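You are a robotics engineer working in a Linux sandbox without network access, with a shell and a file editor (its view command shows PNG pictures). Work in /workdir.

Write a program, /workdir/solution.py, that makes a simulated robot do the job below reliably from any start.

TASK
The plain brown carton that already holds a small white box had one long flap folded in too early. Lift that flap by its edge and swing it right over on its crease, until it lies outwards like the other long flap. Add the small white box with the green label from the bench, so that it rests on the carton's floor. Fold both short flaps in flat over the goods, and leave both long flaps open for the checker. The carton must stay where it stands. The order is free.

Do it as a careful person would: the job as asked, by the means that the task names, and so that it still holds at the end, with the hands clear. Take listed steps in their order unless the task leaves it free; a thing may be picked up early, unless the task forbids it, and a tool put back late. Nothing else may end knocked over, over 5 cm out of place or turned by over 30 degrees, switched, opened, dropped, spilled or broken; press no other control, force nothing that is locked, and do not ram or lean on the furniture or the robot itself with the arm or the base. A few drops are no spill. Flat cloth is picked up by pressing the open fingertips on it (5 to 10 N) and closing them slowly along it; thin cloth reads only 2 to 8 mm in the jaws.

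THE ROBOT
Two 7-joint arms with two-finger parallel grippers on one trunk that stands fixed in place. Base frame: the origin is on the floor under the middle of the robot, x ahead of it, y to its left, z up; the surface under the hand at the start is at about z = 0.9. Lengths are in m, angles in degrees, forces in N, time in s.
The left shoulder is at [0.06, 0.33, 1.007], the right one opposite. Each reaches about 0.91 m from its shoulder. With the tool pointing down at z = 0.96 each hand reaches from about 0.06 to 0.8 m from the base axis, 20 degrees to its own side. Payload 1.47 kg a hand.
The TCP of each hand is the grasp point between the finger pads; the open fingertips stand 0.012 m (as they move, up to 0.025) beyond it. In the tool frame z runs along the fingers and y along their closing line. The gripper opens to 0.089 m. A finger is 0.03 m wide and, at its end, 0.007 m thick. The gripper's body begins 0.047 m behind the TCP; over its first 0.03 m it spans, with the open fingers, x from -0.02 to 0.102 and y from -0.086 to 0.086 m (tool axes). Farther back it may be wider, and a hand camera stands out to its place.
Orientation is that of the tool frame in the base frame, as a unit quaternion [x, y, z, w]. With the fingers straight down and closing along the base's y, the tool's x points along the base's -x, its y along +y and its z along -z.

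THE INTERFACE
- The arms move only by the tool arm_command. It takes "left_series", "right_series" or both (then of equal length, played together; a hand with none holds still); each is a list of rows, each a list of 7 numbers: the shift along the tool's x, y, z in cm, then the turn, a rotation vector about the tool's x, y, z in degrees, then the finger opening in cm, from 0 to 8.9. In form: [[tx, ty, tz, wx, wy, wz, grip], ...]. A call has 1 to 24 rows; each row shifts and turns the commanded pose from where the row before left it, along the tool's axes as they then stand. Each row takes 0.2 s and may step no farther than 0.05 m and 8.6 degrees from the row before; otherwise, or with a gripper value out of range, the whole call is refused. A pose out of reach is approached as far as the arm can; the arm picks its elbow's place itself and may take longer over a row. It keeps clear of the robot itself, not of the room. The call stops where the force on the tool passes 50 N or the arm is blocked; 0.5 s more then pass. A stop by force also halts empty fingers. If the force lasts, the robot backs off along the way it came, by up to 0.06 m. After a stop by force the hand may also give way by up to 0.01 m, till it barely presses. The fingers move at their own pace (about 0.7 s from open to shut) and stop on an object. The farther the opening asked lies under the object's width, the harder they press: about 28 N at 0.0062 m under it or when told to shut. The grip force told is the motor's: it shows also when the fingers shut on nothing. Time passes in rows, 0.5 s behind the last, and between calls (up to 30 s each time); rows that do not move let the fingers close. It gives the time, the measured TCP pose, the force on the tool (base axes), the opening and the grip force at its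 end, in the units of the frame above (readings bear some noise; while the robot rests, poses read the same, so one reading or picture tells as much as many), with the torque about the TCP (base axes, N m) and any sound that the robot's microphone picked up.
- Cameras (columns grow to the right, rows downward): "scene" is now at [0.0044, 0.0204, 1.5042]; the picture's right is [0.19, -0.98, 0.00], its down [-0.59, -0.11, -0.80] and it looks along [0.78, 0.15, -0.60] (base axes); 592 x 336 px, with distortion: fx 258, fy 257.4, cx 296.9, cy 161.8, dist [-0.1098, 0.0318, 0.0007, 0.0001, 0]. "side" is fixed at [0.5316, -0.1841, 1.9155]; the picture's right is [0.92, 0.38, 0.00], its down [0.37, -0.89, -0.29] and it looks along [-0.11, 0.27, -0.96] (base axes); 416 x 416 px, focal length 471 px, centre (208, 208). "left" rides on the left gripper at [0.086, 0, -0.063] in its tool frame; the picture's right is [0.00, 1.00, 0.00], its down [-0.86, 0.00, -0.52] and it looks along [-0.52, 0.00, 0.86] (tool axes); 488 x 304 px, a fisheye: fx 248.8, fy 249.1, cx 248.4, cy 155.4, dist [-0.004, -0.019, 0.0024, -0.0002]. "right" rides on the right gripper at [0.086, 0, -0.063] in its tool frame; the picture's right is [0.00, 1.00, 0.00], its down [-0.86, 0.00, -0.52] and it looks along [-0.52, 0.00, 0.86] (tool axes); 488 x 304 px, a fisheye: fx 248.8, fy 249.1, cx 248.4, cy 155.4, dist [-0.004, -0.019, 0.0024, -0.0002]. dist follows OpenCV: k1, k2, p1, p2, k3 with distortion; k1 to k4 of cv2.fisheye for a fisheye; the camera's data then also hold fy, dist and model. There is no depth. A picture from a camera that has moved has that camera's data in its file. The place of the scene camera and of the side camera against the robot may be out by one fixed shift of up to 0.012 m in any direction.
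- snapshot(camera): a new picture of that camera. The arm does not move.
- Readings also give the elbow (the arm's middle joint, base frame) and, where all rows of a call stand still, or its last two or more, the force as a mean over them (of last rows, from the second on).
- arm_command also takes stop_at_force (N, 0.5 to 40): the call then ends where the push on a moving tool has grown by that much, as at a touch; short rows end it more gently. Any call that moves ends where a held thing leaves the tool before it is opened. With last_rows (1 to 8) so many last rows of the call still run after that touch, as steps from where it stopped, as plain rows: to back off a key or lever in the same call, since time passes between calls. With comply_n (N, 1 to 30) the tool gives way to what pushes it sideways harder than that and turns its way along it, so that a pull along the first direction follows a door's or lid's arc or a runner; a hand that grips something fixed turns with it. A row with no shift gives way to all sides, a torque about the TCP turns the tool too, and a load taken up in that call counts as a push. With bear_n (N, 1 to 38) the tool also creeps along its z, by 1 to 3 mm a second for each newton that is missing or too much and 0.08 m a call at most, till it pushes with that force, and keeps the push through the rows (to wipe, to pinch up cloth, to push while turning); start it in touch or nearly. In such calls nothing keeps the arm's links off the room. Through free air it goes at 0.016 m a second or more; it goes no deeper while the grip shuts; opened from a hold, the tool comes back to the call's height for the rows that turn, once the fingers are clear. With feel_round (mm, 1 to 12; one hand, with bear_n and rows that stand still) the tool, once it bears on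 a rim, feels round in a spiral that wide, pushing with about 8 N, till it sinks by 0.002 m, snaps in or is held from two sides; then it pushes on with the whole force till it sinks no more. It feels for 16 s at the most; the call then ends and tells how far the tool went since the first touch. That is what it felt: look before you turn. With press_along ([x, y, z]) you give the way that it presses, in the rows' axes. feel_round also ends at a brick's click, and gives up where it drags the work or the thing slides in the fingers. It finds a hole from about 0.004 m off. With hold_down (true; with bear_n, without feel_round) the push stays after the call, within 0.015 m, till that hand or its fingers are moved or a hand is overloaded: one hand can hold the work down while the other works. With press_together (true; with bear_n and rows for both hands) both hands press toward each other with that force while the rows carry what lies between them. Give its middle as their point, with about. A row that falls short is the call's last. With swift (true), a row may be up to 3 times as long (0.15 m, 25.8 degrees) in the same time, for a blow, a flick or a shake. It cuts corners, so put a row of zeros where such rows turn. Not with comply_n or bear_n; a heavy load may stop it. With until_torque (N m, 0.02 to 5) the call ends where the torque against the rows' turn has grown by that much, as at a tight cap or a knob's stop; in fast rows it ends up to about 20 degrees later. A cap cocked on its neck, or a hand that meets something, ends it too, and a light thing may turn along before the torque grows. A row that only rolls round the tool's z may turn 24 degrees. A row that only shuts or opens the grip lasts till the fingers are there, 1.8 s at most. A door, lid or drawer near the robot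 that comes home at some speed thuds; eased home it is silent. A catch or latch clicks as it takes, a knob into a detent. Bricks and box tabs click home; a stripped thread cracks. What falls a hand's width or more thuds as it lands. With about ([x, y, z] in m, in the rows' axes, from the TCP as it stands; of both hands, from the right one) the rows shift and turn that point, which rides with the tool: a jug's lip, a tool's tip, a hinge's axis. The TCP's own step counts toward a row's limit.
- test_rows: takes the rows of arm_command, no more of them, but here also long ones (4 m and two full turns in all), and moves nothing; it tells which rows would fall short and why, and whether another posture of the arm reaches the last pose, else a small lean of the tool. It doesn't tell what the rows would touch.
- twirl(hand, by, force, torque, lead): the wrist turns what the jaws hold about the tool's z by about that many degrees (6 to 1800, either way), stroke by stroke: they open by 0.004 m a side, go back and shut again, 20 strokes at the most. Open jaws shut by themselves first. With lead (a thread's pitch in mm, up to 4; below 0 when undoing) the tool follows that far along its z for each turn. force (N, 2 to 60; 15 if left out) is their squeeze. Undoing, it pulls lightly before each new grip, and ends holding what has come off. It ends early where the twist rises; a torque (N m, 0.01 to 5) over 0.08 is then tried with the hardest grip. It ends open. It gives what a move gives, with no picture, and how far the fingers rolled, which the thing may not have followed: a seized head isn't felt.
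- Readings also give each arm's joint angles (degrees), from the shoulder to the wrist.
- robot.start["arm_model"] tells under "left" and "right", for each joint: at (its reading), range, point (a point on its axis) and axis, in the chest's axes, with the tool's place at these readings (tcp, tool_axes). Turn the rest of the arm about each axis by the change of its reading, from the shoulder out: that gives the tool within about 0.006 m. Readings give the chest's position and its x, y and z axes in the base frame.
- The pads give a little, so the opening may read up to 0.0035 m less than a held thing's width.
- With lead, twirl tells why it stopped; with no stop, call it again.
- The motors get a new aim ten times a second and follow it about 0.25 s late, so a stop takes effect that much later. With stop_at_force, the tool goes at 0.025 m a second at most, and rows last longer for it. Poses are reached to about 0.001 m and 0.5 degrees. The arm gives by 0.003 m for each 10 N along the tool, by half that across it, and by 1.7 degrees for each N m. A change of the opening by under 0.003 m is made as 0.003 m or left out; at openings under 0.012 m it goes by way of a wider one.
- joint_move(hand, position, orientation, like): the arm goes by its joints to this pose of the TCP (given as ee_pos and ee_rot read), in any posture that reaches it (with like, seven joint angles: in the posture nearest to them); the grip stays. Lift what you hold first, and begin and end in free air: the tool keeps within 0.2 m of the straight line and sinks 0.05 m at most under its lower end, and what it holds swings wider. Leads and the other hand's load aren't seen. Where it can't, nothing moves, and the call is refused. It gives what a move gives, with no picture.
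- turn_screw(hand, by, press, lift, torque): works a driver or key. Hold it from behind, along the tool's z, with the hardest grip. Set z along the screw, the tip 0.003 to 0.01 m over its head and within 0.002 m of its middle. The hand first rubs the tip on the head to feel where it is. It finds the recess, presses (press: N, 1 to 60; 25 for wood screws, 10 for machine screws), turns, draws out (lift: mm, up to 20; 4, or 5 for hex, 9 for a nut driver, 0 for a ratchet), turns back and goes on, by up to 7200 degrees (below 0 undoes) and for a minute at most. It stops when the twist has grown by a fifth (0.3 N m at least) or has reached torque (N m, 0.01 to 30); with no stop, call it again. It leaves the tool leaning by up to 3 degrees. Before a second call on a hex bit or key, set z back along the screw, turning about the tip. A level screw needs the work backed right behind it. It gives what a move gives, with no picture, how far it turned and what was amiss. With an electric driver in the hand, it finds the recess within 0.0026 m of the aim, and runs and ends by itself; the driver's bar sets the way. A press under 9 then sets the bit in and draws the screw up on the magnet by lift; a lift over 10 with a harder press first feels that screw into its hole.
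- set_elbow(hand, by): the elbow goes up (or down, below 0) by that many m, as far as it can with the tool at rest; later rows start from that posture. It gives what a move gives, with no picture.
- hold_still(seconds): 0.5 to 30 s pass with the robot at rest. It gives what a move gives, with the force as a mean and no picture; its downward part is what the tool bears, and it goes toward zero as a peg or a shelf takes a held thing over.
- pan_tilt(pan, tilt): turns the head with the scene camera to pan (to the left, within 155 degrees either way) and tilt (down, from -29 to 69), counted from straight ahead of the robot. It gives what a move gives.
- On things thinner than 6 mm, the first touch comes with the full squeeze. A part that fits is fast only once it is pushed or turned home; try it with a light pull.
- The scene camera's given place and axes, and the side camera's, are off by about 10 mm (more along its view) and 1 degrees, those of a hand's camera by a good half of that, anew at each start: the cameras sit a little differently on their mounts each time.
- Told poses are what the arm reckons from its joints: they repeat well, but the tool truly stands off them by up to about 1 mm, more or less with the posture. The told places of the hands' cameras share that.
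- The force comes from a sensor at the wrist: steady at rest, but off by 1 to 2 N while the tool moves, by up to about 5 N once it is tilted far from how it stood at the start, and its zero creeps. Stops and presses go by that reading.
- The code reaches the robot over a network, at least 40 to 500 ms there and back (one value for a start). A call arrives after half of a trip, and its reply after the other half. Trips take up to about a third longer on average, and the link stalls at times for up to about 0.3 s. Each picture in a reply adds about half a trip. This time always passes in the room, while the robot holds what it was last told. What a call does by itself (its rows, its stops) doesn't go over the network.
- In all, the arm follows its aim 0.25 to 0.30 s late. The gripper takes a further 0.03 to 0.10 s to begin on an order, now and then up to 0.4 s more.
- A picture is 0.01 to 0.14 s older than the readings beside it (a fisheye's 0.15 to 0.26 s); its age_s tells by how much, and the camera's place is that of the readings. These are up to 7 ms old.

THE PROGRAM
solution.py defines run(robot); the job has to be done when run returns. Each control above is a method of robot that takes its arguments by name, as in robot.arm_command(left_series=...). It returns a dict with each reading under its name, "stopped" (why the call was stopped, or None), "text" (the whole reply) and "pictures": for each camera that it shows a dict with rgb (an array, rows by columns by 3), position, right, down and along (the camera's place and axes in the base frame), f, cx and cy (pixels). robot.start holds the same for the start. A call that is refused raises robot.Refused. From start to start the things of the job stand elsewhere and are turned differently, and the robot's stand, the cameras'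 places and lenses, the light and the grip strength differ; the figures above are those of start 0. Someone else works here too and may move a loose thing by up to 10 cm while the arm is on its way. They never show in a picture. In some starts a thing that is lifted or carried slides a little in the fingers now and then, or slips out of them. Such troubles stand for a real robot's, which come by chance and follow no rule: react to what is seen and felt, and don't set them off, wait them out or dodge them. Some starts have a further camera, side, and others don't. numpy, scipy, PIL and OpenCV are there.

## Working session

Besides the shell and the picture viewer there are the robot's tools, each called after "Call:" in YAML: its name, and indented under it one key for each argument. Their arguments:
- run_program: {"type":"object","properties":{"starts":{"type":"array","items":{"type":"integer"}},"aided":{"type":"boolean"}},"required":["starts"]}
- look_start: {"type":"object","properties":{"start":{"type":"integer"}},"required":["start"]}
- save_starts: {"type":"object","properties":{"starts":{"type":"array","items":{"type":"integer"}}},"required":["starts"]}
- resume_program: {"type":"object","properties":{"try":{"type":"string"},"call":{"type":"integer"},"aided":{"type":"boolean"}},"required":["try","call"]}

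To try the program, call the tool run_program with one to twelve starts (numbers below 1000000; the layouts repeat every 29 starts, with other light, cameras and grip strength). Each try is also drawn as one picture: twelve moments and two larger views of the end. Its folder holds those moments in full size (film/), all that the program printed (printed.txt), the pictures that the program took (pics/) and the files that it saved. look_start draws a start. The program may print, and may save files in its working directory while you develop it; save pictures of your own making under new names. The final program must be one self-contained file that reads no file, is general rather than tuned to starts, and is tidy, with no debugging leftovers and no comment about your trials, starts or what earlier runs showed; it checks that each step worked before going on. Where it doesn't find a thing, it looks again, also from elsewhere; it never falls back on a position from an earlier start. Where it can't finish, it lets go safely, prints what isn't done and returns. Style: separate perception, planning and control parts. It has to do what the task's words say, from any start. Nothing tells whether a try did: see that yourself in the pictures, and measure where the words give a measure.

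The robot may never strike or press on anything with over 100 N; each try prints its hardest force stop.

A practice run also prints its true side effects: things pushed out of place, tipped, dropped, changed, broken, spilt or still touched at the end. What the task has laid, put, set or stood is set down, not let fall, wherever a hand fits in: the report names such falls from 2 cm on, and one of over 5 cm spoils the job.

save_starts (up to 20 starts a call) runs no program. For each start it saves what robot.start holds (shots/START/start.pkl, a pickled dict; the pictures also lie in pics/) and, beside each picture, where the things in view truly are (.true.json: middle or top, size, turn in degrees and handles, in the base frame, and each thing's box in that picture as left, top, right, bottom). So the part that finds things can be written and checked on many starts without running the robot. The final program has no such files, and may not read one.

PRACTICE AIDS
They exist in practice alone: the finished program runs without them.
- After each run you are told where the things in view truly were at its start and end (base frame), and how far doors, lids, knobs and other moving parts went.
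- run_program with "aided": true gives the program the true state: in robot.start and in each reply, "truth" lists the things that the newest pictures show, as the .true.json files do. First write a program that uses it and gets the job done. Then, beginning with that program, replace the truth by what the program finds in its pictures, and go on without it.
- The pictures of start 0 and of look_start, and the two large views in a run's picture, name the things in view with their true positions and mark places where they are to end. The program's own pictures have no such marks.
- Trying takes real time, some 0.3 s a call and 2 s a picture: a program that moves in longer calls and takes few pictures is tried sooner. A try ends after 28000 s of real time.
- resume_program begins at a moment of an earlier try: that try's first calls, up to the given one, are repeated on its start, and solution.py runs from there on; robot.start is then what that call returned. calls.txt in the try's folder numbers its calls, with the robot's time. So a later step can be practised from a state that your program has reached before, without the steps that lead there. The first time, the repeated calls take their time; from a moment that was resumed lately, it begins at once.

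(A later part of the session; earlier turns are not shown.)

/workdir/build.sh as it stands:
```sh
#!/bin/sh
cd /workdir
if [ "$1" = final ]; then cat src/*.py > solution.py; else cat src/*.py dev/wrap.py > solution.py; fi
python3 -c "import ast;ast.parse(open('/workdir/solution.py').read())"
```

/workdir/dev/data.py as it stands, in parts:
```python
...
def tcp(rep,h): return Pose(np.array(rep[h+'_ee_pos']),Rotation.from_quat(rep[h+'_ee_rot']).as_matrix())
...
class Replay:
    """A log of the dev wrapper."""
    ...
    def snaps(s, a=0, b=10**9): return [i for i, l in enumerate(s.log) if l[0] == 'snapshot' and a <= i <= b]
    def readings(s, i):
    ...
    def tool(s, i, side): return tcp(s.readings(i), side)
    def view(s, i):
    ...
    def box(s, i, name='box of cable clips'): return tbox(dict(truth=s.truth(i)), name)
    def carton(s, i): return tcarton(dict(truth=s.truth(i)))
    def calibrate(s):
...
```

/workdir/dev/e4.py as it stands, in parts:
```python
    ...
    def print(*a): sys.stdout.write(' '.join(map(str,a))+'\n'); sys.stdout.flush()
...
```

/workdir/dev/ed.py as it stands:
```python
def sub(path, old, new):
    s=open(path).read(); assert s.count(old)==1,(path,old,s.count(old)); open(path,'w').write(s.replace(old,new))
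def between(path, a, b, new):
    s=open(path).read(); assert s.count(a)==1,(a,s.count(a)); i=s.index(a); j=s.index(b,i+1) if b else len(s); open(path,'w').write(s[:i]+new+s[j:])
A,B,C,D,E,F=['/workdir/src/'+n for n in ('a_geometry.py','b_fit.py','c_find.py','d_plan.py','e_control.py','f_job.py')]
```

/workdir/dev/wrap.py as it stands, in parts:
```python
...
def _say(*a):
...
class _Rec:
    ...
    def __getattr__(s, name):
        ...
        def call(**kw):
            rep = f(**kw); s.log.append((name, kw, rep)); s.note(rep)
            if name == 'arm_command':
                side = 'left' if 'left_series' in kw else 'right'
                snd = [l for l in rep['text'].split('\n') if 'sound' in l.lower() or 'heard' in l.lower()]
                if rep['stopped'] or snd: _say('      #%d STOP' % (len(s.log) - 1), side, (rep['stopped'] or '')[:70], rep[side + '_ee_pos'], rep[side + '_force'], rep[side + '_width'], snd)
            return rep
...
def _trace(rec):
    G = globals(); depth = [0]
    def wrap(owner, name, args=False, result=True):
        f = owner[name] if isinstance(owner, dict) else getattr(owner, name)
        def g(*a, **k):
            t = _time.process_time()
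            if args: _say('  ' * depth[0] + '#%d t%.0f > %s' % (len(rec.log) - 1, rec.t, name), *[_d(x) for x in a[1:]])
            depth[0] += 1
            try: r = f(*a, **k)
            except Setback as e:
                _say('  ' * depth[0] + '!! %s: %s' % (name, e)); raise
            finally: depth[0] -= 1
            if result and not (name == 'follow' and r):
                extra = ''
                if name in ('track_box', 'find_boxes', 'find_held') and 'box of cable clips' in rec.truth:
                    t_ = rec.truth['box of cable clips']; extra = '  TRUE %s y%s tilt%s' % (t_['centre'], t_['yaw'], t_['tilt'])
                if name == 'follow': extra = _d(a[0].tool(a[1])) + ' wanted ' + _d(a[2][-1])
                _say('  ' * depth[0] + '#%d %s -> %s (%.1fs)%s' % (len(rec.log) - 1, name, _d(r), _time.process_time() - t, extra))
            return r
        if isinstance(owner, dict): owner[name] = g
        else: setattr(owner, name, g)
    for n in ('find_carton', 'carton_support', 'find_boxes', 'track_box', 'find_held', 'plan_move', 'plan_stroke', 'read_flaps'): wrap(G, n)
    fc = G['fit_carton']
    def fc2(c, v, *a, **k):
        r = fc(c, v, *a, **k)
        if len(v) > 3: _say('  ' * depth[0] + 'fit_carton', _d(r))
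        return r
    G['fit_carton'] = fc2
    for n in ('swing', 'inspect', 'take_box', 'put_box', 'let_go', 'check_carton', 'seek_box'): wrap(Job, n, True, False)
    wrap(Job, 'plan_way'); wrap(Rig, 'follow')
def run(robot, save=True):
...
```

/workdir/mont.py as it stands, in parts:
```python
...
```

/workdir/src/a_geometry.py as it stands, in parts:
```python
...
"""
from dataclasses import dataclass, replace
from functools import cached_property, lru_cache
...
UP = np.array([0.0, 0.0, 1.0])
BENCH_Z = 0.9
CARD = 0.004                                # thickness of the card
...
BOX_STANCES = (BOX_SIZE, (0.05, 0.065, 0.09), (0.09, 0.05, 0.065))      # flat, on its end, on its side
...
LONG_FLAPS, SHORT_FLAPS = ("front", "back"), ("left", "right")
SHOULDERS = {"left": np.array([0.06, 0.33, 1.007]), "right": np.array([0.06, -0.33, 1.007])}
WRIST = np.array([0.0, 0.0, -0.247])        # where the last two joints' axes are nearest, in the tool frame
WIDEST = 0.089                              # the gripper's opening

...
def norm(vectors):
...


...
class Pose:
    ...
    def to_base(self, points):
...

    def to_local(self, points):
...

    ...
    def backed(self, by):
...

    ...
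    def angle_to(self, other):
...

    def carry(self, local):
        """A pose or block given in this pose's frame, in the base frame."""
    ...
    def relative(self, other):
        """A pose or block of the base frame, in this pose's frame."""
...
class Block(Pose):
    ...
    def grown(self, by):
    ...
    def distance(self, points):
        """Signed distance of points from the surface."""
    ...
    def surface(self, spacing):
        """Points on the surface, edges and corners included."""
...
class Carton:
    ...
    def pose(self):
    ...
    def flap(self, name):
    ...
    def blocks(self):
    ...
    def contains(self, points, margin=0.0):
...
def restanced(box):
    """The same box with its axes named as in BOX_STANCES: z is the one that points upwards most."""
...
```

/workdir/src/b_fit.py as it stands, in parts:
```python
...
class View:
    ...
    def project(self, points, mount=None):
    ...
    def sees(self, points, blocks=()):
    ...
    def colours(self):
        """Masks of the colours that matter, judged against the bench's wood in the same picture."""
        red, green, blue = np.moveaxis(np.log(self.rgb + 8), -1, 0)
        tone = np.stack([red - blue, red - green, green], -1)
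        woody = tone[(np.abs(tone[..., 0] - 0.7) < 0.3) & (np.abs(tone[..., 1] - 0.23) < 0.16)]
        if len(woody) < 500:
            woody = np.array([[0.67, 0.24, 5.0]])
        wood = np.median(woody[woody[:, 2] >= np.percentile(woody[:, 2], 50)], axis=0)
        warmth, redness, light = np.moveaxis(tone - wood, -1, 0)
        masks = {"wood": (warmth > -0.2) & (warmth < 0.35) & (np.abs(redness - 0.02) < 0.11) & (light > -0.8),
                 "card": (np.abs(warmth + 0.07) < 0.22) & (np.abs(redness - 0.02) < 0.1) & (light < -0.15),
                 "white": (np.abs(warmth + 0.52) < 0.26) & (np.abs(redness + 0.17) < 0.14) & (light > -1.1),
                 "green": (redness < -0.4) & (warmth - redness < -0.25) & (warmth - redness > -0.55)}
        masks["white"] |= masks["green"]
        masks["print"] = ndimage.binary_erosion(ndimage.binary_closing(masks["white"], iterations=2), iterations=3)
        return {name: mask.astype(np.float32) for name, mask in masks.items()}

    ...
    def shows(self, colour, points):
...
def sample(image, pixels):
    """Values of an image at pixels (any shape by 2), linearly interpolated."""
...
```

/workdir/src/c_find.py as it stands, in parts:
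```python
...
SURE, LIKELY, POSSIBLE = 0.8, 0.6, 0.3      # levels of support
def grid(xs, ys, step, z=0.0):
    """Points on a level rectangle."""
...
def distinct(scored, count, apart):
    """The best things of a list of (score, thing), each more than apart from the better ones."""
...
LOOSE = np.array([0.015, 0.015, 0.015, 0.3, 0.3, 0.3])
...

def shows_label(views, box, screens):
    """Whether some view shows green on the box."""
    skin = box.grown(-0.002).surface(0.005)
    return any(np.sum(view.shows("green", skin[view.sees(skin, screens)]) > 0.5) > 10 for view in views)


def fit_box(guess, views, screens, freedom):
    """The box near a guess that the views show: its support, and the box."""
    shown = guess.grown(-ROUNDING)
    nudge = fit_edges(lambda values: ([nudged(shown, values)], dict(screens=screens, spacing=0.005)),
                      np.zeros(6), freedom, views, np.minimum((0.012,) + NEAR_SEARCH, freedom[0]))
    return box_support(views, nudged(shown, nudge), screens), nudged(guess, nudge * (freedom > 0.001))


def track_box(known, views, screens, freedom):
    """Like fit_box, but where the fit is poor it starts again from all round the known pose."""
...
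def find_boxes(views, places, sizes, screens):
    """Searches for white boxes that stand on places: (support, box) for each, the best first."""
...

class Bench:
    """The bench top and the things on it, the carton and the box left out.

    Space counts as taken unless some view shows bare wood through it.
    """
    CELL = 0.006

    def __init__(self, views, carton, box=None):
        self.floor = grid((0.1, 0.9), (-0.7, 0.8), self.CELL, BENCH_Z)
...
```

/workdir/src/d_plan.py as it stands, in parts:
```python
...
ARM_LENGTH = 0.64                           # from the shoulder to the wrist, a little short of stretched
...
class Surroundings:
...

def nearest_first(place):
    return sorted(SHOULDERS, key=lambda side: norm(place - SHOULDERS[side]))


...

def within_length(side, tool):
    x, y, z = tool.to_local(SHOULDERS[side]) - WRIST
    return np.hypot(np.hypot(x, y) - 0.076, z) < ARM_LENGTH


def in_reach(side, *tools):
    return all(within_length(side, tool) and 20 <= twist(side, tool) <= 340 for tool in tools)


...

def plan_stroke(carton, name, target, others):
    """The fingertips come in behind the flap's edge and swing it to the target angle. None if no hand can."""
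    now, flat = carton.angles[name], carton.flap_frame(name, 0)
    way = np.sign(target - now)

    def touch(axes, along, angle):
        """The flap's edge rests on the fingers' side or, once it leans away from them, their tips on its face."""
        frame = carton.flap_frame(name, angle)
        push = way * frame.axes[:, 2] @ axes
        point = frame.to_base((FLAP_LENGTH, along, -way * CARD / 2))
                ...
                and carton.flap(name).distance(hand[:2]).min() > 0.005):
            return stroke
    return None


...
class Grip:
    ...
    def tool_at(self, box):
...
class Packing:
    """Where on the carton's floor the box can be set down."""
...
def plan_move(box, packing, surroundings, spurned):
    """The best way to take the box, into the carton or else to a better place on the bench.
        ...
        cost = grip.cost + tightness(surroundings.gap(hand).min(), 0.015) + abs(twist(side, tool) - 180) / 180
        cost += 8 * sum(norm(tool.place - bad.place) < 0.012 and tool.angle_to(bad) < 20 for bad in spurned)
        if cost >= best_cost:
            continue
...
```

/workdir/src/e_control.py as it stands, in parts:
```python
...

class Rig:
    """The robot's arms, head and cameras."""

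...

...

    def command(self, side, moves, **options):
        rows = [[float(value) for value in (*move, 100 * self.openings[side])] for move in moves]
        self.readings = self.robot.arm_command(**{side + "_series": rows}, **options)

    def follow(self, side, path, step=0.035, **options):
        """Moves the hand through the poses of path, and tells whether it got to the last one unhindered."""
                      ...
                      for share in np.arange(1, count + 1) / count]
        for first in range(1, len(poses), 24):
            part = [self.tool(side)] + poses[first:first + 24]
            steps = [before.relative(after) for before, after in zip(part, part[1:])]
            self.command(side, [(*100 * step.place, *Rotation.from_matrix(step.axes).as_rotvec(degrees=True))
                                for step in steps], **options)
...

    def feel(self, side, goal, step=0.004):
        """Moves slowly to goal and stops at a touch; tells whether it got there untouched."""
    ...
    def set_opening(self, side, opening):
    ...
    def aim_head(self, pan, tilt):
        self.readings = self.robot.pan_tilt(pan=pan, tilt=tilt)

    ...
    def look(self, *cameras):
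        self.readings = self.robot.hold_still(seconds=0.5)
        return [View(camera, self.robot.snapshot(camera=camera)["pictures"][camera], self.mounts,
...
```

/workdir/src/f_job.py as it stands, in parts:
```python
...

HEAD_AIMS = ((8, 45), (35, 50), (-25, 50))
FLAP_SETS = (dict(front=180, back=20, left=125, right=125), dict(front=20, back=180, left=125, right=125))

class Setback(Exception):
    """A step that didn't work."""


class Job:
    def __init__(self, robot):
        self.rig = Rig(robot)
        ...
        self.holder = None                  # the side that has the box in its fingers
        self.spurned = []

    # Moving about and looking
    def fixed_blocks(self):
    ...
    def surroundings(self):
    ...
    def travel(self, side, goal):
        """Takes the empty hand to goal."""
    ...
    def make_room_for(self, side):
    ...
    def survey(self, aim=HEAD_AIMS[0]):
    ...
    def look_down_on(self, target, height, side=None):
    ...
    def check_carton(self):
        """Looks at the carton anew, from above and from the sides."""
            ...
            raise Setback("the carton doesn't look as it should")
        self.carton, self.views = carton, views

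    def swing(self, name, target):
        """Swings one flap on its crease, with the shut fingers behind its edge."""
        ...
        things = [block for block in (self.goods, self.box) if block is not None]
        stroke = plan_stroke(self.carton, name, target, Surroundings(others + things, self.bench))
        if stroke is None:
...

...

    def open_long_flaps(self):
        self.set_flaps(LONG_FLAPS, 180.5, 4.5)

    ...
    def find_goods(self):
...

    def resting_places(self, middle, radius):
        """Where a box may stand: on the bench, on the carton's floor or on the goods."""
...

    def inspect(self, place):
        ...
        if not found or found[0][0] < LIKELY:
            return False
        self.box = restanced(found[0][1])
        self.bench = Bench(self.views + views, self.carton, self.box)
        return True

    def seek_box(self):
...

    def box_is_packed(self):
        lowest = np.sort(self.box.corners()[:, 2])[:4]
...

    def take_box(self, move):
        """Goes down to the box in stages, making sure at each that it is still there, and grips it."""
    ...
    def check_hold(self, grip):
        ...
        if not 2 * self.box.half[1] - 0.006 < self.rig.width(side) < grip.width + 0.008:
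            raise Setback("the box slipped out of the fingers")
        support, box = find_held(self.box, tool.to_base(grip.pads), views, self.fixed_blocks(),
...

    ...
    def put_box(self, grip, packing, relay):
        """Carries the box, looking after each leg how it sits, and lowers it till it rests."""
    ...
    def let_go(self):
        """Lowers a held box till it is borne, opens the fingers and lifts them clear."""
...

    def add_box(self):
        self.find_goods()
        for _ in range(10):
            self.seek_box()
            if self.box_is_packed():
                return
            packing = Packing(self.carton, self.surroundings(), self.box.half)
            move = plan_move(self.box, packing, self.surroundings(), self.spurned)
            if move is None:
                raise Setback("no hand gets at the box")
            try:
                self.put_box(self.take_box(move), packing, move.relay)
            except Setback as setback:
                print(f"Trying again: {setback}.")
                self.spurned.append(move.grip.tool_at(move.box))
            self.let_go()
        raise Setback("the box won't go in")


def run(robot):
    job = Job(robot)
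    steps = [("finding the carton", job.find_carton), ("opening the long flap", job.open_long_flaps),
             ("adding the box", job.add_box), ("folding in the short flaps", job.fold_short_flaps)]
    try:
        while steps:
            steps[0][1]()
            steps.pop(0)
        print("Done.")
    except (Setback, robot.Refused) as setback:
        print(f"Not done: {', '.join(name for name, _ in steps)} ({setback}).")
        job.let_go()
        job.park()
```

```bash
cd /workdir; cat > /tmp/t30.py <<'E'
from data import *
ims=[]
rows=[]
for run in ['009_start0','009_start1','009_start2','009_start3','009_start22','010_start6','010_start7','010_start8','010_start10','010_start11','010_start12']:
    R=Replay(run); R.calibrate()
    lines=[l for l in open(f'/workdir/runs/{run}/out.txt') if '> inspect' in l]
    i0=int(lines[0].split('#')[1].split()[0]); ids=R.snaps(i0,i0+12)[:2]
    for i in ids:
        v=R.view(i); b=R.box(i); p=v.project(b.place); x,y=int(p[0]),int(p[1])
        pad=lambda im: cv2.copyMakeBorder(im,50,50,50,50,cv2.BORDER_CONSTANT)[y:y+100,x:x+100]
        c=pad(v.picture['rgb'][...,::-1].copy()); m=pad((v.colours['green']*255).astype(np.uint8))
        ims.append(np.vstack([cv2.resize(c,(160,160),interpolation=cv2.INTER_NEAREST),cv2.resize(cv2.cvtColor(m,cv2.COLOR_GRAY2BGR),(160,160),interpolation=cv2.INTER_NEAREST)]))
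while len(ims)%8: ims.append(ims[0]*0)
cv2.imwrite('/workdir/v/a.png',np.vstack([np.hstack(ims[k:k+8]) for k in range(0,len(ims),8)]))
E
cp /tmp/t30.py dev/t30.py; timeout 500 python3 -u dev/t30.py
```

```text
(no output)
```

View /workdir/v/a.png

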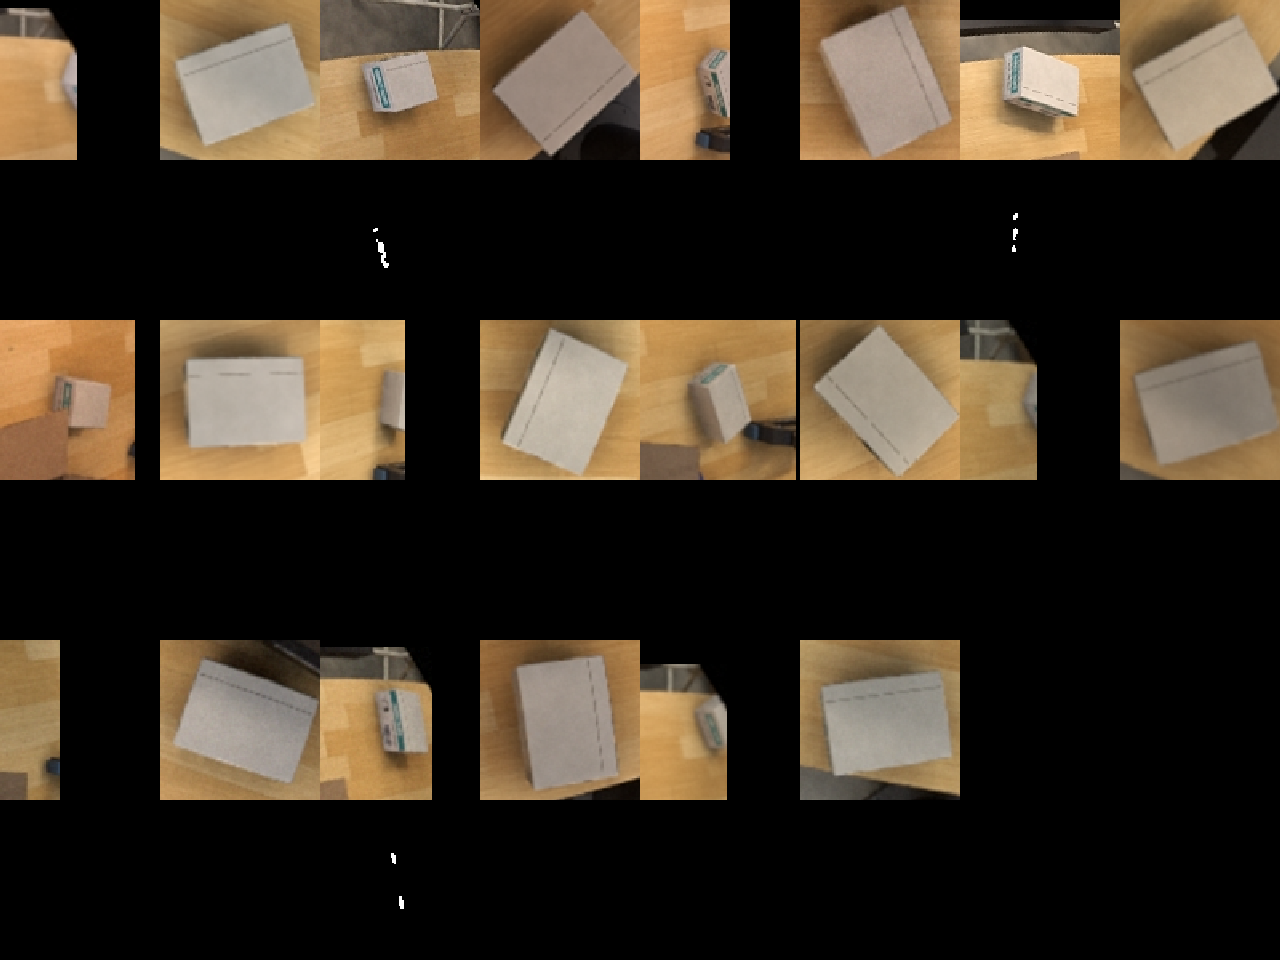

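```bash
cd /workdir; cat > dev/t31.py <<'E'
from data import *
def tones(v):
    red, green, blue = np.moveaxis(np.log(v.rgb + 8), -1, 0)
    tone = np.stack([red - blue, red - green, green], -1)
    woody = tone[(np.abs(tone[..., 0] - 0.7) < 0.3) & (np.abs(tone[..., 1] - 0.23) < 0.16)]
    wood = np.median(woody[woody[:, 2] >= np.percentile(woody[:, 2], 50)], axis=0)
    return (tone-wood).astype(np.float32)
for run in ['009_start0','009_start1','009_start2','009_start3','009_start22','010_start6','010_start7','010_start8','010_start10','010_start11','010_start12']:
    R=Replay(run); R.calibrate()
    lines=[l for l in open(f'/workdir/runs/{run}/out.txt') if '> inspect' in l]
    i0=int(lines[0].split('#')[1].split()[0]); ids=R.snaps(i0-13,i0+8)
    b=R.box(i0); out=[]
    for i in ids:
        v=R.view(i); skin=b.grown(-0.001).surface(0.004)
        skin=skin[v.sees(skin,R.carton(i).blocks()+[b.grown(-0.002)])]
        if len(skin)<50: continue
        t=sample(tones(v),v.project(skin)); k=np.argsort(t[:,1])[:10]; m=t[k].mean(0)
        out.append('%s r%.2f g-b%.2f l%.1f n%d'%(v.name[0],m[1],m[0]-m[1],m[2],np.sum((t[:,1]<-0.35)&(t[:,0]-t[:,1]>-0.6))))
    print(run,' | '.join(out))
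E
timeout 500 python3 -u dev/t31.py
```

```text
009_start0 r r-0.38 g-b-0.36 l-0.1 n11 | r r-0.36 g-b-0.36 l-0.1 n9 | s r-0.18 g-b-0.35 l0.1 n0 | l r-0.25 g-b-0.37 l-0.1 n0 | l r-0.18 g-b-0.34 l-0.0 n0 | l r-0.17 g-b-0.34 l0.0 n0
009_start1 r r-0.42 g-b-0.39 l-0.0 n31 | r r-0.47 g-b-0.38 l0.0 n51 | s r-0.67 g-b-0.38 l-0.4 n47 | l r-0.17 g-b-0.35 l0.1 n0 | r r-0.47 g-b-0.40 l-0.2 n45 | l r-0.18 g-b-0.35 l0.0 n0 | l r-0.19 g-b-0.34 l-0.0 n0
009_start2 r r-0.53 g-b-0.26 l-0.7 n24 | r r-0.55 g-b-0.27 l-0.7 n19 | s r-0.39 g-b-0.32 l-0.2 n14 | l r-0.28 g-b-0.31 l-0.3 n0 | r r-0.37 g-b-0.24 l-0.7 n6 | l r-0.13 g-b-0.29 l-0.1 n0 | l r-0.14 g-b-0.29 l-0.2 n0
009_start3 r r-0.56 g-b-0.28 l-0.7 n25 | r r-0.65 g-b-0.27 l-0.6 n35 | s r-0.23 g-b-0.38 l-0.1 n0 | l r-0.20 g-b-0.19 l-0.4 n0 | r r-0.44 g-b-0.39 l-0.2 n41 | l r-0.17 g-b-0.36 l0.0 n0 | l r-0.20 g-b-0.38 l-0.1 n0
009_start22 r r-0.21 g-b-0.27 l-0.4 n0 | r r-0.28 g-b-0.28 l-0.3 n0 | s r-0.26 g-b-0.32 l-0.4 n0 | l r-0.15 g-b-0.33 l0.0 n0 | r r-0.31 g-b-0.29 l-0.4 n0 | l r-0.17 g-b-0.35 l-0.1 n0 | l r-0.17 g-b-0.35 l-0.1 n0
010_start6 r r-0.22 g-b-0.20 l-0.7 n0 | r r-0.26 g-b-0.20 l-0.7 n0 | s r-0.30 g-b-0.28 l-0.3 n0 | l r-0.17 g-b-0.28 l-0.2 n0 | r r-0.12 g-b-0.29 l-0.1 n0 | l r-0.15 g-b-0.30 l-0.1 n0 | l r-0.15 g-b-0.30 l0.0 n0
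010_start7 r r-0.15 g-b-0.31 l0.2 n0 | r r-0.16 g-b-0.29 l0.2 n0 | s r-0.36 g-b-0.34 l-0.2 n7 | l r-0.25 g-b-0.22 l-0.6 n0 | r r-0.30 g-b-0.31 l-0.2 n0 | l r-0.17 g-b-0.33 l-0.0 n0 | l r-0.17 g-b-0.35 l-0.1 n0
010_start8 r r-0.33 g-b-0.33 l-0.3 n2 | r r-0.25 g-b-0.32 l-0.2 n0 | s r-0.18 g-b-0.34 l-0.2 n0 | l r-0.21 g-b-0.34 l-0.3 n0 | l r-0.18 g-b-0.35 l-0.1 n0 | l r-0.16 g-b-0.34 l-0.0 n0
010_start10 r r-0.36 g-b-0.30 l-0.4 n6 | r r-0.35 g-b-0.30 l-0.4 n6 | s r-0.31 g-b-0.32 l-0.4 n0 | l r-0.26 g-b-0.30 l-0.5 n0 | l r-0.17 g-b-0.32 l-0.2 n0 | l r-0.16 g-b-0.30 l-0.2 n0
010_start11 r r-0.52 g-b-0.37 l-0.4 n23 | r r-0.54 g-b-0.35 l-0.3 n33 | s r-0.33 g-b-0.37 l-0.4 n0 | l r-0.17 g-b-0.35 l0.0 n0 | r r-0.52 g-b-0.36 l-0.5 n25 | l r-0.17 g-b-0.34 l-0.1 n0 | l r-0.21 g-b-0.39 l-0.3 n0
010_start12 r r-0.33 g-b-0.28 l-0.4 n3 | r r-0.34 g-b-0.28 l-0.3 n4 | s r-0.24 g-b-0.31 l-0.4 n0 | l r-0.19 g-b-0.31 l-0.4 n0 | l r-0.18 g-b-0.33 l-0.2 n0 | l r-0.16 g-b-0.33 l-0.1 n0
```

```bash
cd /workdir; cp -r src src_bak2; python3 - <<'E'
exec(open('/workdir/dev/ed.py').read())
sub(B,'''"green": (redness < -0.4) & (warmth - redness < -0.25) & (warmth - redness > -0.55)}''',
 '''"green": (redness < -0.25) & (np.abs(warmth - redness + 0.36) < 0.18) & (light > -1.3)}''')
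between(C,'def shows_label','def fit_box','''def shows_label(views, box, screens):
    """Whether some view shows green on the box."""
    skin = box.grown(-0.001).surface(0.004)
    screens = list(screens) + [box.grown(-0.002)]
    return any(np.sum(view.shows("green", skin[view.sees(skin, screens)]) > 0.5) > 5 for view in views)


''')
sub(C,'''class Bench:''','''def find_box(views, places, screens):
    """The likeliest box to add on places, whichever way up it stands or leans: its support, and the box."""
    found = find_boxes(views, places, BOX_STANCES, screens)
    if not found:
        return 0.0, None
    support, box = found[0]
    if support < SURE:
        leaning = max((track_box(guess, views, screens, LOOSE) for _, guess in found[:3]), key=lambda pair: pair[0])
        if leaning[0] > support + 0.1 and np.abs(leaning[1].axes[2]).max() < np.cos(np.radians(8)):
            support, box = leaning
    return support, restanced(box)


class Bench:''')
sub(A,'''WIDEST = 0.089 ''','''UPPER_ARM, FOREARM = 0.293, 0.35
WRIST_OFFSET = 0.076                        # between the last two joints' axes
WIDEST = 0.089 ''')
between(D,'def within_length','def in_reach','''def arm_span(side, tool):
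    """From the shoulder to the forearm's end."""
    across = tool.to_local(SHOULDERS[side]) * (1, 1, 0)
    return tool.to_base(WRIST + WRIST_OFFSET * across / norm(across)) - SHOULDERS[side]


def within_length(side, tool):
    return norm(arm_span(side, tool)) < ARM_LENGTH


def highest_elbow(side, tool):
    """The height that the elbow can rise to with the hand at tool."""
    span = arm_span(side, tool)
    bend = np.arccos(np.clip((UPPER_ARM ** 2 + span @ span - FOREARM ** 2) / (2 * UPPER_ARM * norm(span)), -1, 1))
    return SHOULDERS[side][2] + UPPER_ARM * np.sin(np.arcsin(span[2] / norm(span)) + bend)


''')
sub(D,'''def plan_stroke(carton, name, target, others):
    """The fingertips come in behind the flap's edge and swing it to the target angle. None if no hand can."""''',
'''def strokes(carton, name, target, others):
    """Ways for the fingertips to come in behind the flap's edge and swing it to the target angle, the best first."""''')
sub(D,'''            return stroke
    return None
''','''            yield stroke
''')
sub(E,'''        for first in range(1, len(poses), 24):
            part = [self.tool(side)] + poses[first:first + 24]
''','''        for first in range(1, len(poses), 24):
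            self.keep_elbow_up(side)
            part = [self.tool(side)] + poses[first:first + 24]
''')
sub(E,'''    def follow(self''','''    def keep_elbow_up(self, side):
        """The robot lets the elbow sink as the hand moves about, and the forearm with it."""
        if self.readings[side + "_elbow"][2] < highest_elbow(side, self.tool(side)) - 0.04:
            self.readings = self.robot.set_elbow(hand=side, by=0.3)

    def follow(self''')
E
cat > dev/t32.py <<'E'
from data import *
import sys
for d in sorted(glob.glob('/workdir/runs/'+sys.argv[1])):
    if not os.path.exists(d+'/log.pkl'): continue
    R=Replay(d.split('/')[-1]); rows=[]
    for i,(name,kw,rep) in enumerate(R.log):
        if name not in('arm_command','set_elbow'): continue
        side=kw.get('hand') or ('left' if 'left_series' in kw else 'right'); t=tcp(rep,side); E=rep[side+'_elbow'][2]
        rows.append((i,side,E,highest_elbow(side,t)-E,name,rep[side+'_joint angles'][2]))
    lo=min(rows,key=lambda r:r[2]); df=max(rows,key=lambda r:r[3]); 
    print(d.split('/')[-1],'lowest #%d %s %.3f'%lo[:3],'| most under #%d %s'%df[:2],'%.3f'%df[3],'| J3 max %.0f'%max(abs(r[5]) for r in rows),'| raises',[(r[0],round(float(r[3]),2)) for r in rows if r[4]=='set_elbow'])
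E
timeout 300 python3 -u dev/t32.py '010_*'
```

```text
010_start10 lowest #102 left 1.186 | most under #17 left 0.020 | J3 max 61 | raises []
010_start11 lowest #46 left 1.126 | most under #24 left 0.045 | J3 max 67 | raises []
010_start12 lowest #48 left 1.076 | most under #63 left 0.094 | J3 max 110 | raises []
010_start6 lowest #100 left 1.194 | most under #18 left 0.026 | J3 max 70 | raises []
010_start7 lowest #229 right 0.999 | most under #229 right 0.280 | J3 max 153 | raises []
010_start8 lowest #47 left 1.119 | most under #46 left 0.061 | J3 max 65 | raises []
```

```bash
cd /workdir; python3 - <<'E'
exec(open('/workdir/dev/ed.py').read())
sub(E,'''class Rig:
''','''class Setback(Exception):
    """A step that didn't work."""


class Rig:
''')
sub(E,'''        for first in range(1, len(poses), 24):
            self.keep_elbow_up(side)
            part = [self.tool(side)] + poses[first:first + 24]
''','''        rows = 24 if options else 12
        for first in range(1, len(poses), rows):
            part = [self.tool(side)] + poses[first:first + rows]
''')
sub(E,'''                return False
        return True
''','''                return False
            if not options:
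                self.keep_elbow_up(side)
        return True
''')
sub(E,'''        self.readings = self.robot.arm_command(**{side + "_series": rows}, **options)
''','''        self.call(self.robot.arm_command, **{side + "_series": rows}, **options)
''')
sub(E,'''    def command(self''','''    def call(self, control, **arguments):
        try:
            self.readings = control(**arguments)
        except self.robot.Refused as refusal:
            raise Setback(f"the robot refused a call: {refusal}") from refusal

    def command(self''')
sub(E,'self.readings = self.robot.set_elbow(hand=side, by=0.3)','self.call(self.robot.set_elbow, hand=side, by=0.3)')
sub(E,'self.readings = self.robot.pan_tilt(pan=pan, tilt=tilt)','self.call(self.robot.pan_tilt, pan=pan, tilt=tilt)')
sub(E,'self.readings = self.robot.hold_still(seconds=0.5)','self.call(self.robot.hold_still, seconds=0.5)')

sub(F,'''class Setback(Exception):
    """A step that didn't work."""


''','')
sub(F,'''        self.spurned = []
''','''        self.fallen = False                 # whether the box fell to where it is
        self.spurned = []                   # poses of a hand from which a stroke or a grip didn't work
''')
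sub(F,'''        self.carton, self.views = carton, views

    def swing''','''        if self.goods is not None:
            self.goods = carton.pose.carry(self.carton.pose.relative(self.goods))
        self.carton, self.views = carton, views

    def swing''')
between(F,'        stroke = plan_stroke(','    def open_long_flaps','''        options = list(islice(strokes(self.carton, name, target, Surroundings(others + things, self.bench)), 4))
        if not options:
            raise Setback(f"no hand gets at the {name} flap")
        stroke = min(options, key=lambda option: failures(option.entry, self.spurned))
        side = stroke.side
        self.make_room_for(side)
        self.rig.set_opening(side, 0.0)
        self.travel(side, stroke.entry)
        swung = self.rig.feel(side, stroke.swing[0]) and self.rig.follow(side, stroke.swing[1:], 0.01)
        if swung:
            self.rig.feel(side, stroke.end, 0.0015)
            self.carton = replace(self.carton, angles={**self.carton.angles, name: target})
        self.spurned.append(stroke.entry)
        self.rig.follow(side, [self.rig.tool(side).backed(0.04)], 0.015)
        if not swung:
            raise Setback(f"the {side} hand was held up at the {name} flap")

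    def flaps_off(self, names, angle, tolerance):
        return [name for name in names if abs(self.carton.angles[name] - angle) > tolerance]

    def set_flaps(self, names, angle, tolerance):
        """Swings those of the flaps that don't lie at angle, and looks whether they then do."""
        wrong = self.flaps_off(names, angle, tolerance)
        for name in wrong:
            self.swing(name, angle)
        if wrong:
            self.check_carton()
        for name in self.flaps_off(names, angle, tolerance):
            raise Setback(f"the {name} flap doesn't lie as it should")

''')
between(F,'    def resting_places','    def box_is_packed','''    def resting_places(self, middle):
        """Where round middle a box may stand: on the bench, on the carton's floor, on the goods or on a long flap."""
        places = grid(middle[0] + np.array([-0.15, 0.15]), middle[1] + np.array([-0.15, 0.15]), 0.008, BENCH_Z)
        places[self.carton.contains(places), 2] += CARD
        places[self.goods.distance(places + 0.01 * UP) < 0, 2] += 2 * self.goods.half[2]
        on_flaps = [self.carton.flap(name).surface(0.012) for name in LONG_FLAPS if self.fallen]
        return np.vstack([places.reshape(-1, 3), *on_flaps])

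    def inspect(self, place):
        """Looks closely round a place: the evidence for the box there, the box and the views."""
        views = self.look_down_on(place, 0.33)
        support, box = find_box(views, self.resting_places(place), self.fixed_blocks())
        labelled = box is not None and shows_label(self.views + views, box, self.fixed_blocks())
        return support + 0.1 * labelled, box, views

    def places_to_inspect(self):
        """Lists of places: where the box was last seen, what looks like it from afar, then the whole bench."""
        if self.box is not None:
            yield [self.box.place]
        places = grid((0.15, 0.75), (-0.6, 0.7), 0.01, BENCH_Z).reshape(-1, 3)
        for aim in HEAD_AIMS:
            views = self.views if aim == HEAD_AIMS[0] else self.survey(aim)
            found = find_boxes(views, places[~self.carton.contains(places)], BOX_STANCES, self.fixed_blocks())
            yield [box.place for box in distinct([pair for pair in found if pair[0] > POSSIBLE], 3, 0.1)]
        yield [np.array([x, y, BENCH_Z]) for x, y in product((0.35, 0.55), (0.4, 0.15, -0.1, -0.35))]

    def seek_box(self):
        """Notes where the box is and what stands round it."""
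        best = (0.0, None, None)
        for places in self.places_to_inspect():
            for place in places:
                best = max(best, self.inspect(place), key=lambda sighting: sighting[0])
                if best[0] > SURE:
                    break
            evidence, box, views = best
            if evidence > (LIKELY + SURE) / 2:
                break
        if evidence < LIKELY:
            raise Setback("the box to add wasn't found")
        self.box, self.bench = box, Bench(self.views + views, self.carton, box)

''')
sub(F,'''            raise Setback("the box slipped out of the fingers")''','''            self.fallen = True
            raise Setback("the box slipped out of the fingers")''')
between(F,'    def add_box',None,'''    def add_box(self):
        """Moves the box, by way of a better place on the bench if need be, until it is seen on the carton's floor."""
        self.set_flaps(SHORT_FLAPS, 140, 50)
        if self.goods is None:
            self.find_goods()
        for _ in range(4):
            self.seek_box()
            if self.box_is_packed() and not self.fallen:
                return
            packing = Packing(self.carton, self.surroundings(), self.box.half)
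            move = plan_move(self.box, packing, self.surroundings(), self.spurned)
            if move is None and self.box_is_packed():
                return
            if move is None:
                raise Setback("no hand gets at the box")
            self.spurned.append(move.grip.tool_at(move.box))
            self.put_box(self.take_box(move), packing, move.relay)
            self.let_go()
            self.fallen = False
        raise Setback("the box won't go in")

    # Setbacks

    def persist(self, step):
        """Does a step. After a setback it lets go, looks at the carton anew and tries again."""
        for attempt in range(1, ATTEMPTS + 1):
            try:
                if attempt > 1 and self.carton:
                    self.let_go()
                    self.check_carton()
                return step()
            except Setback as setback:
                if attempt == ATTEMPTS:
                    raise
                print(f"Trying again: {setback}.")

    def withdraw(self):
        for action in (self.let_go, self.park):
            with suppress(Setback):
                action()


def run(robot):
    job = Job(robot)
    steps = [("finding the carton", job.find_carton),
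             ("opening the long flap", job.open_long_flaps),
             ("adding the box", job.add_box),
             ("folding in the short flaps", job.fold_short_flaps),
             ("leaving both long flaps open", job.open_long_flaps)]
    try:
        while steps:
            job.persist(steps[0][1])
            steps.pop(0)
        print("Done.")
    except Setback as setback:
        print(f"Not done: {', '.join(name for name, _ in steps)} ({setback}).")
    job.withdraw()
''')
sub(F,'''HEAD_AIMS =''','''ATTEMPTS = 8
HEAD_AIMS =''')
sub(A,'from dataclasses','from contextlib import suppress\nfrom dataclasses')
sub(D,'''        cost += 8 * sum(norm(tool.place - bad.place) < 0.012 and tool.angle_to(bad) < 20 for bad in spurned)
''','''        cost += 8 * failures(tool, spurned)
''')
sub(D,'''def nearest_first''','''def failures(tool, spurned):
    """How often something has failed from about this pose."""
    return sum(norm(tool.place - bad.place) < 0.012 and tool.angle_to(bad) < 20 for bad in spurned)


def nearest_first''')
W='/workdir/dev/wrap.py'
sub(W,"'plan_move', 'plan_stroke', 'read_flaps')","'plan_move', 'read_flaps', 'find_box', 'shows_label')")
sub(W,"wrap(Job, 'plan_way'); wrap(Rig, 'follow')","wrap(Job, 'plan_way'); wrap(Rig, 'follow'); wrap(Job, 'set_flaps', False, False)")
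sub(W,"            if name == 'arm_command':","            if name == 'set_elbow': _say('      #%d elbow' % (len(s.log) - 1), kw['hand'], rep[kw['hand'] + '_elbow'], rep[kw['hand'] + '_joint angles'][2], rep['stopped'])\n            if name == 'arm_command':")
E
./build.sh
```

```text
(no output)
```

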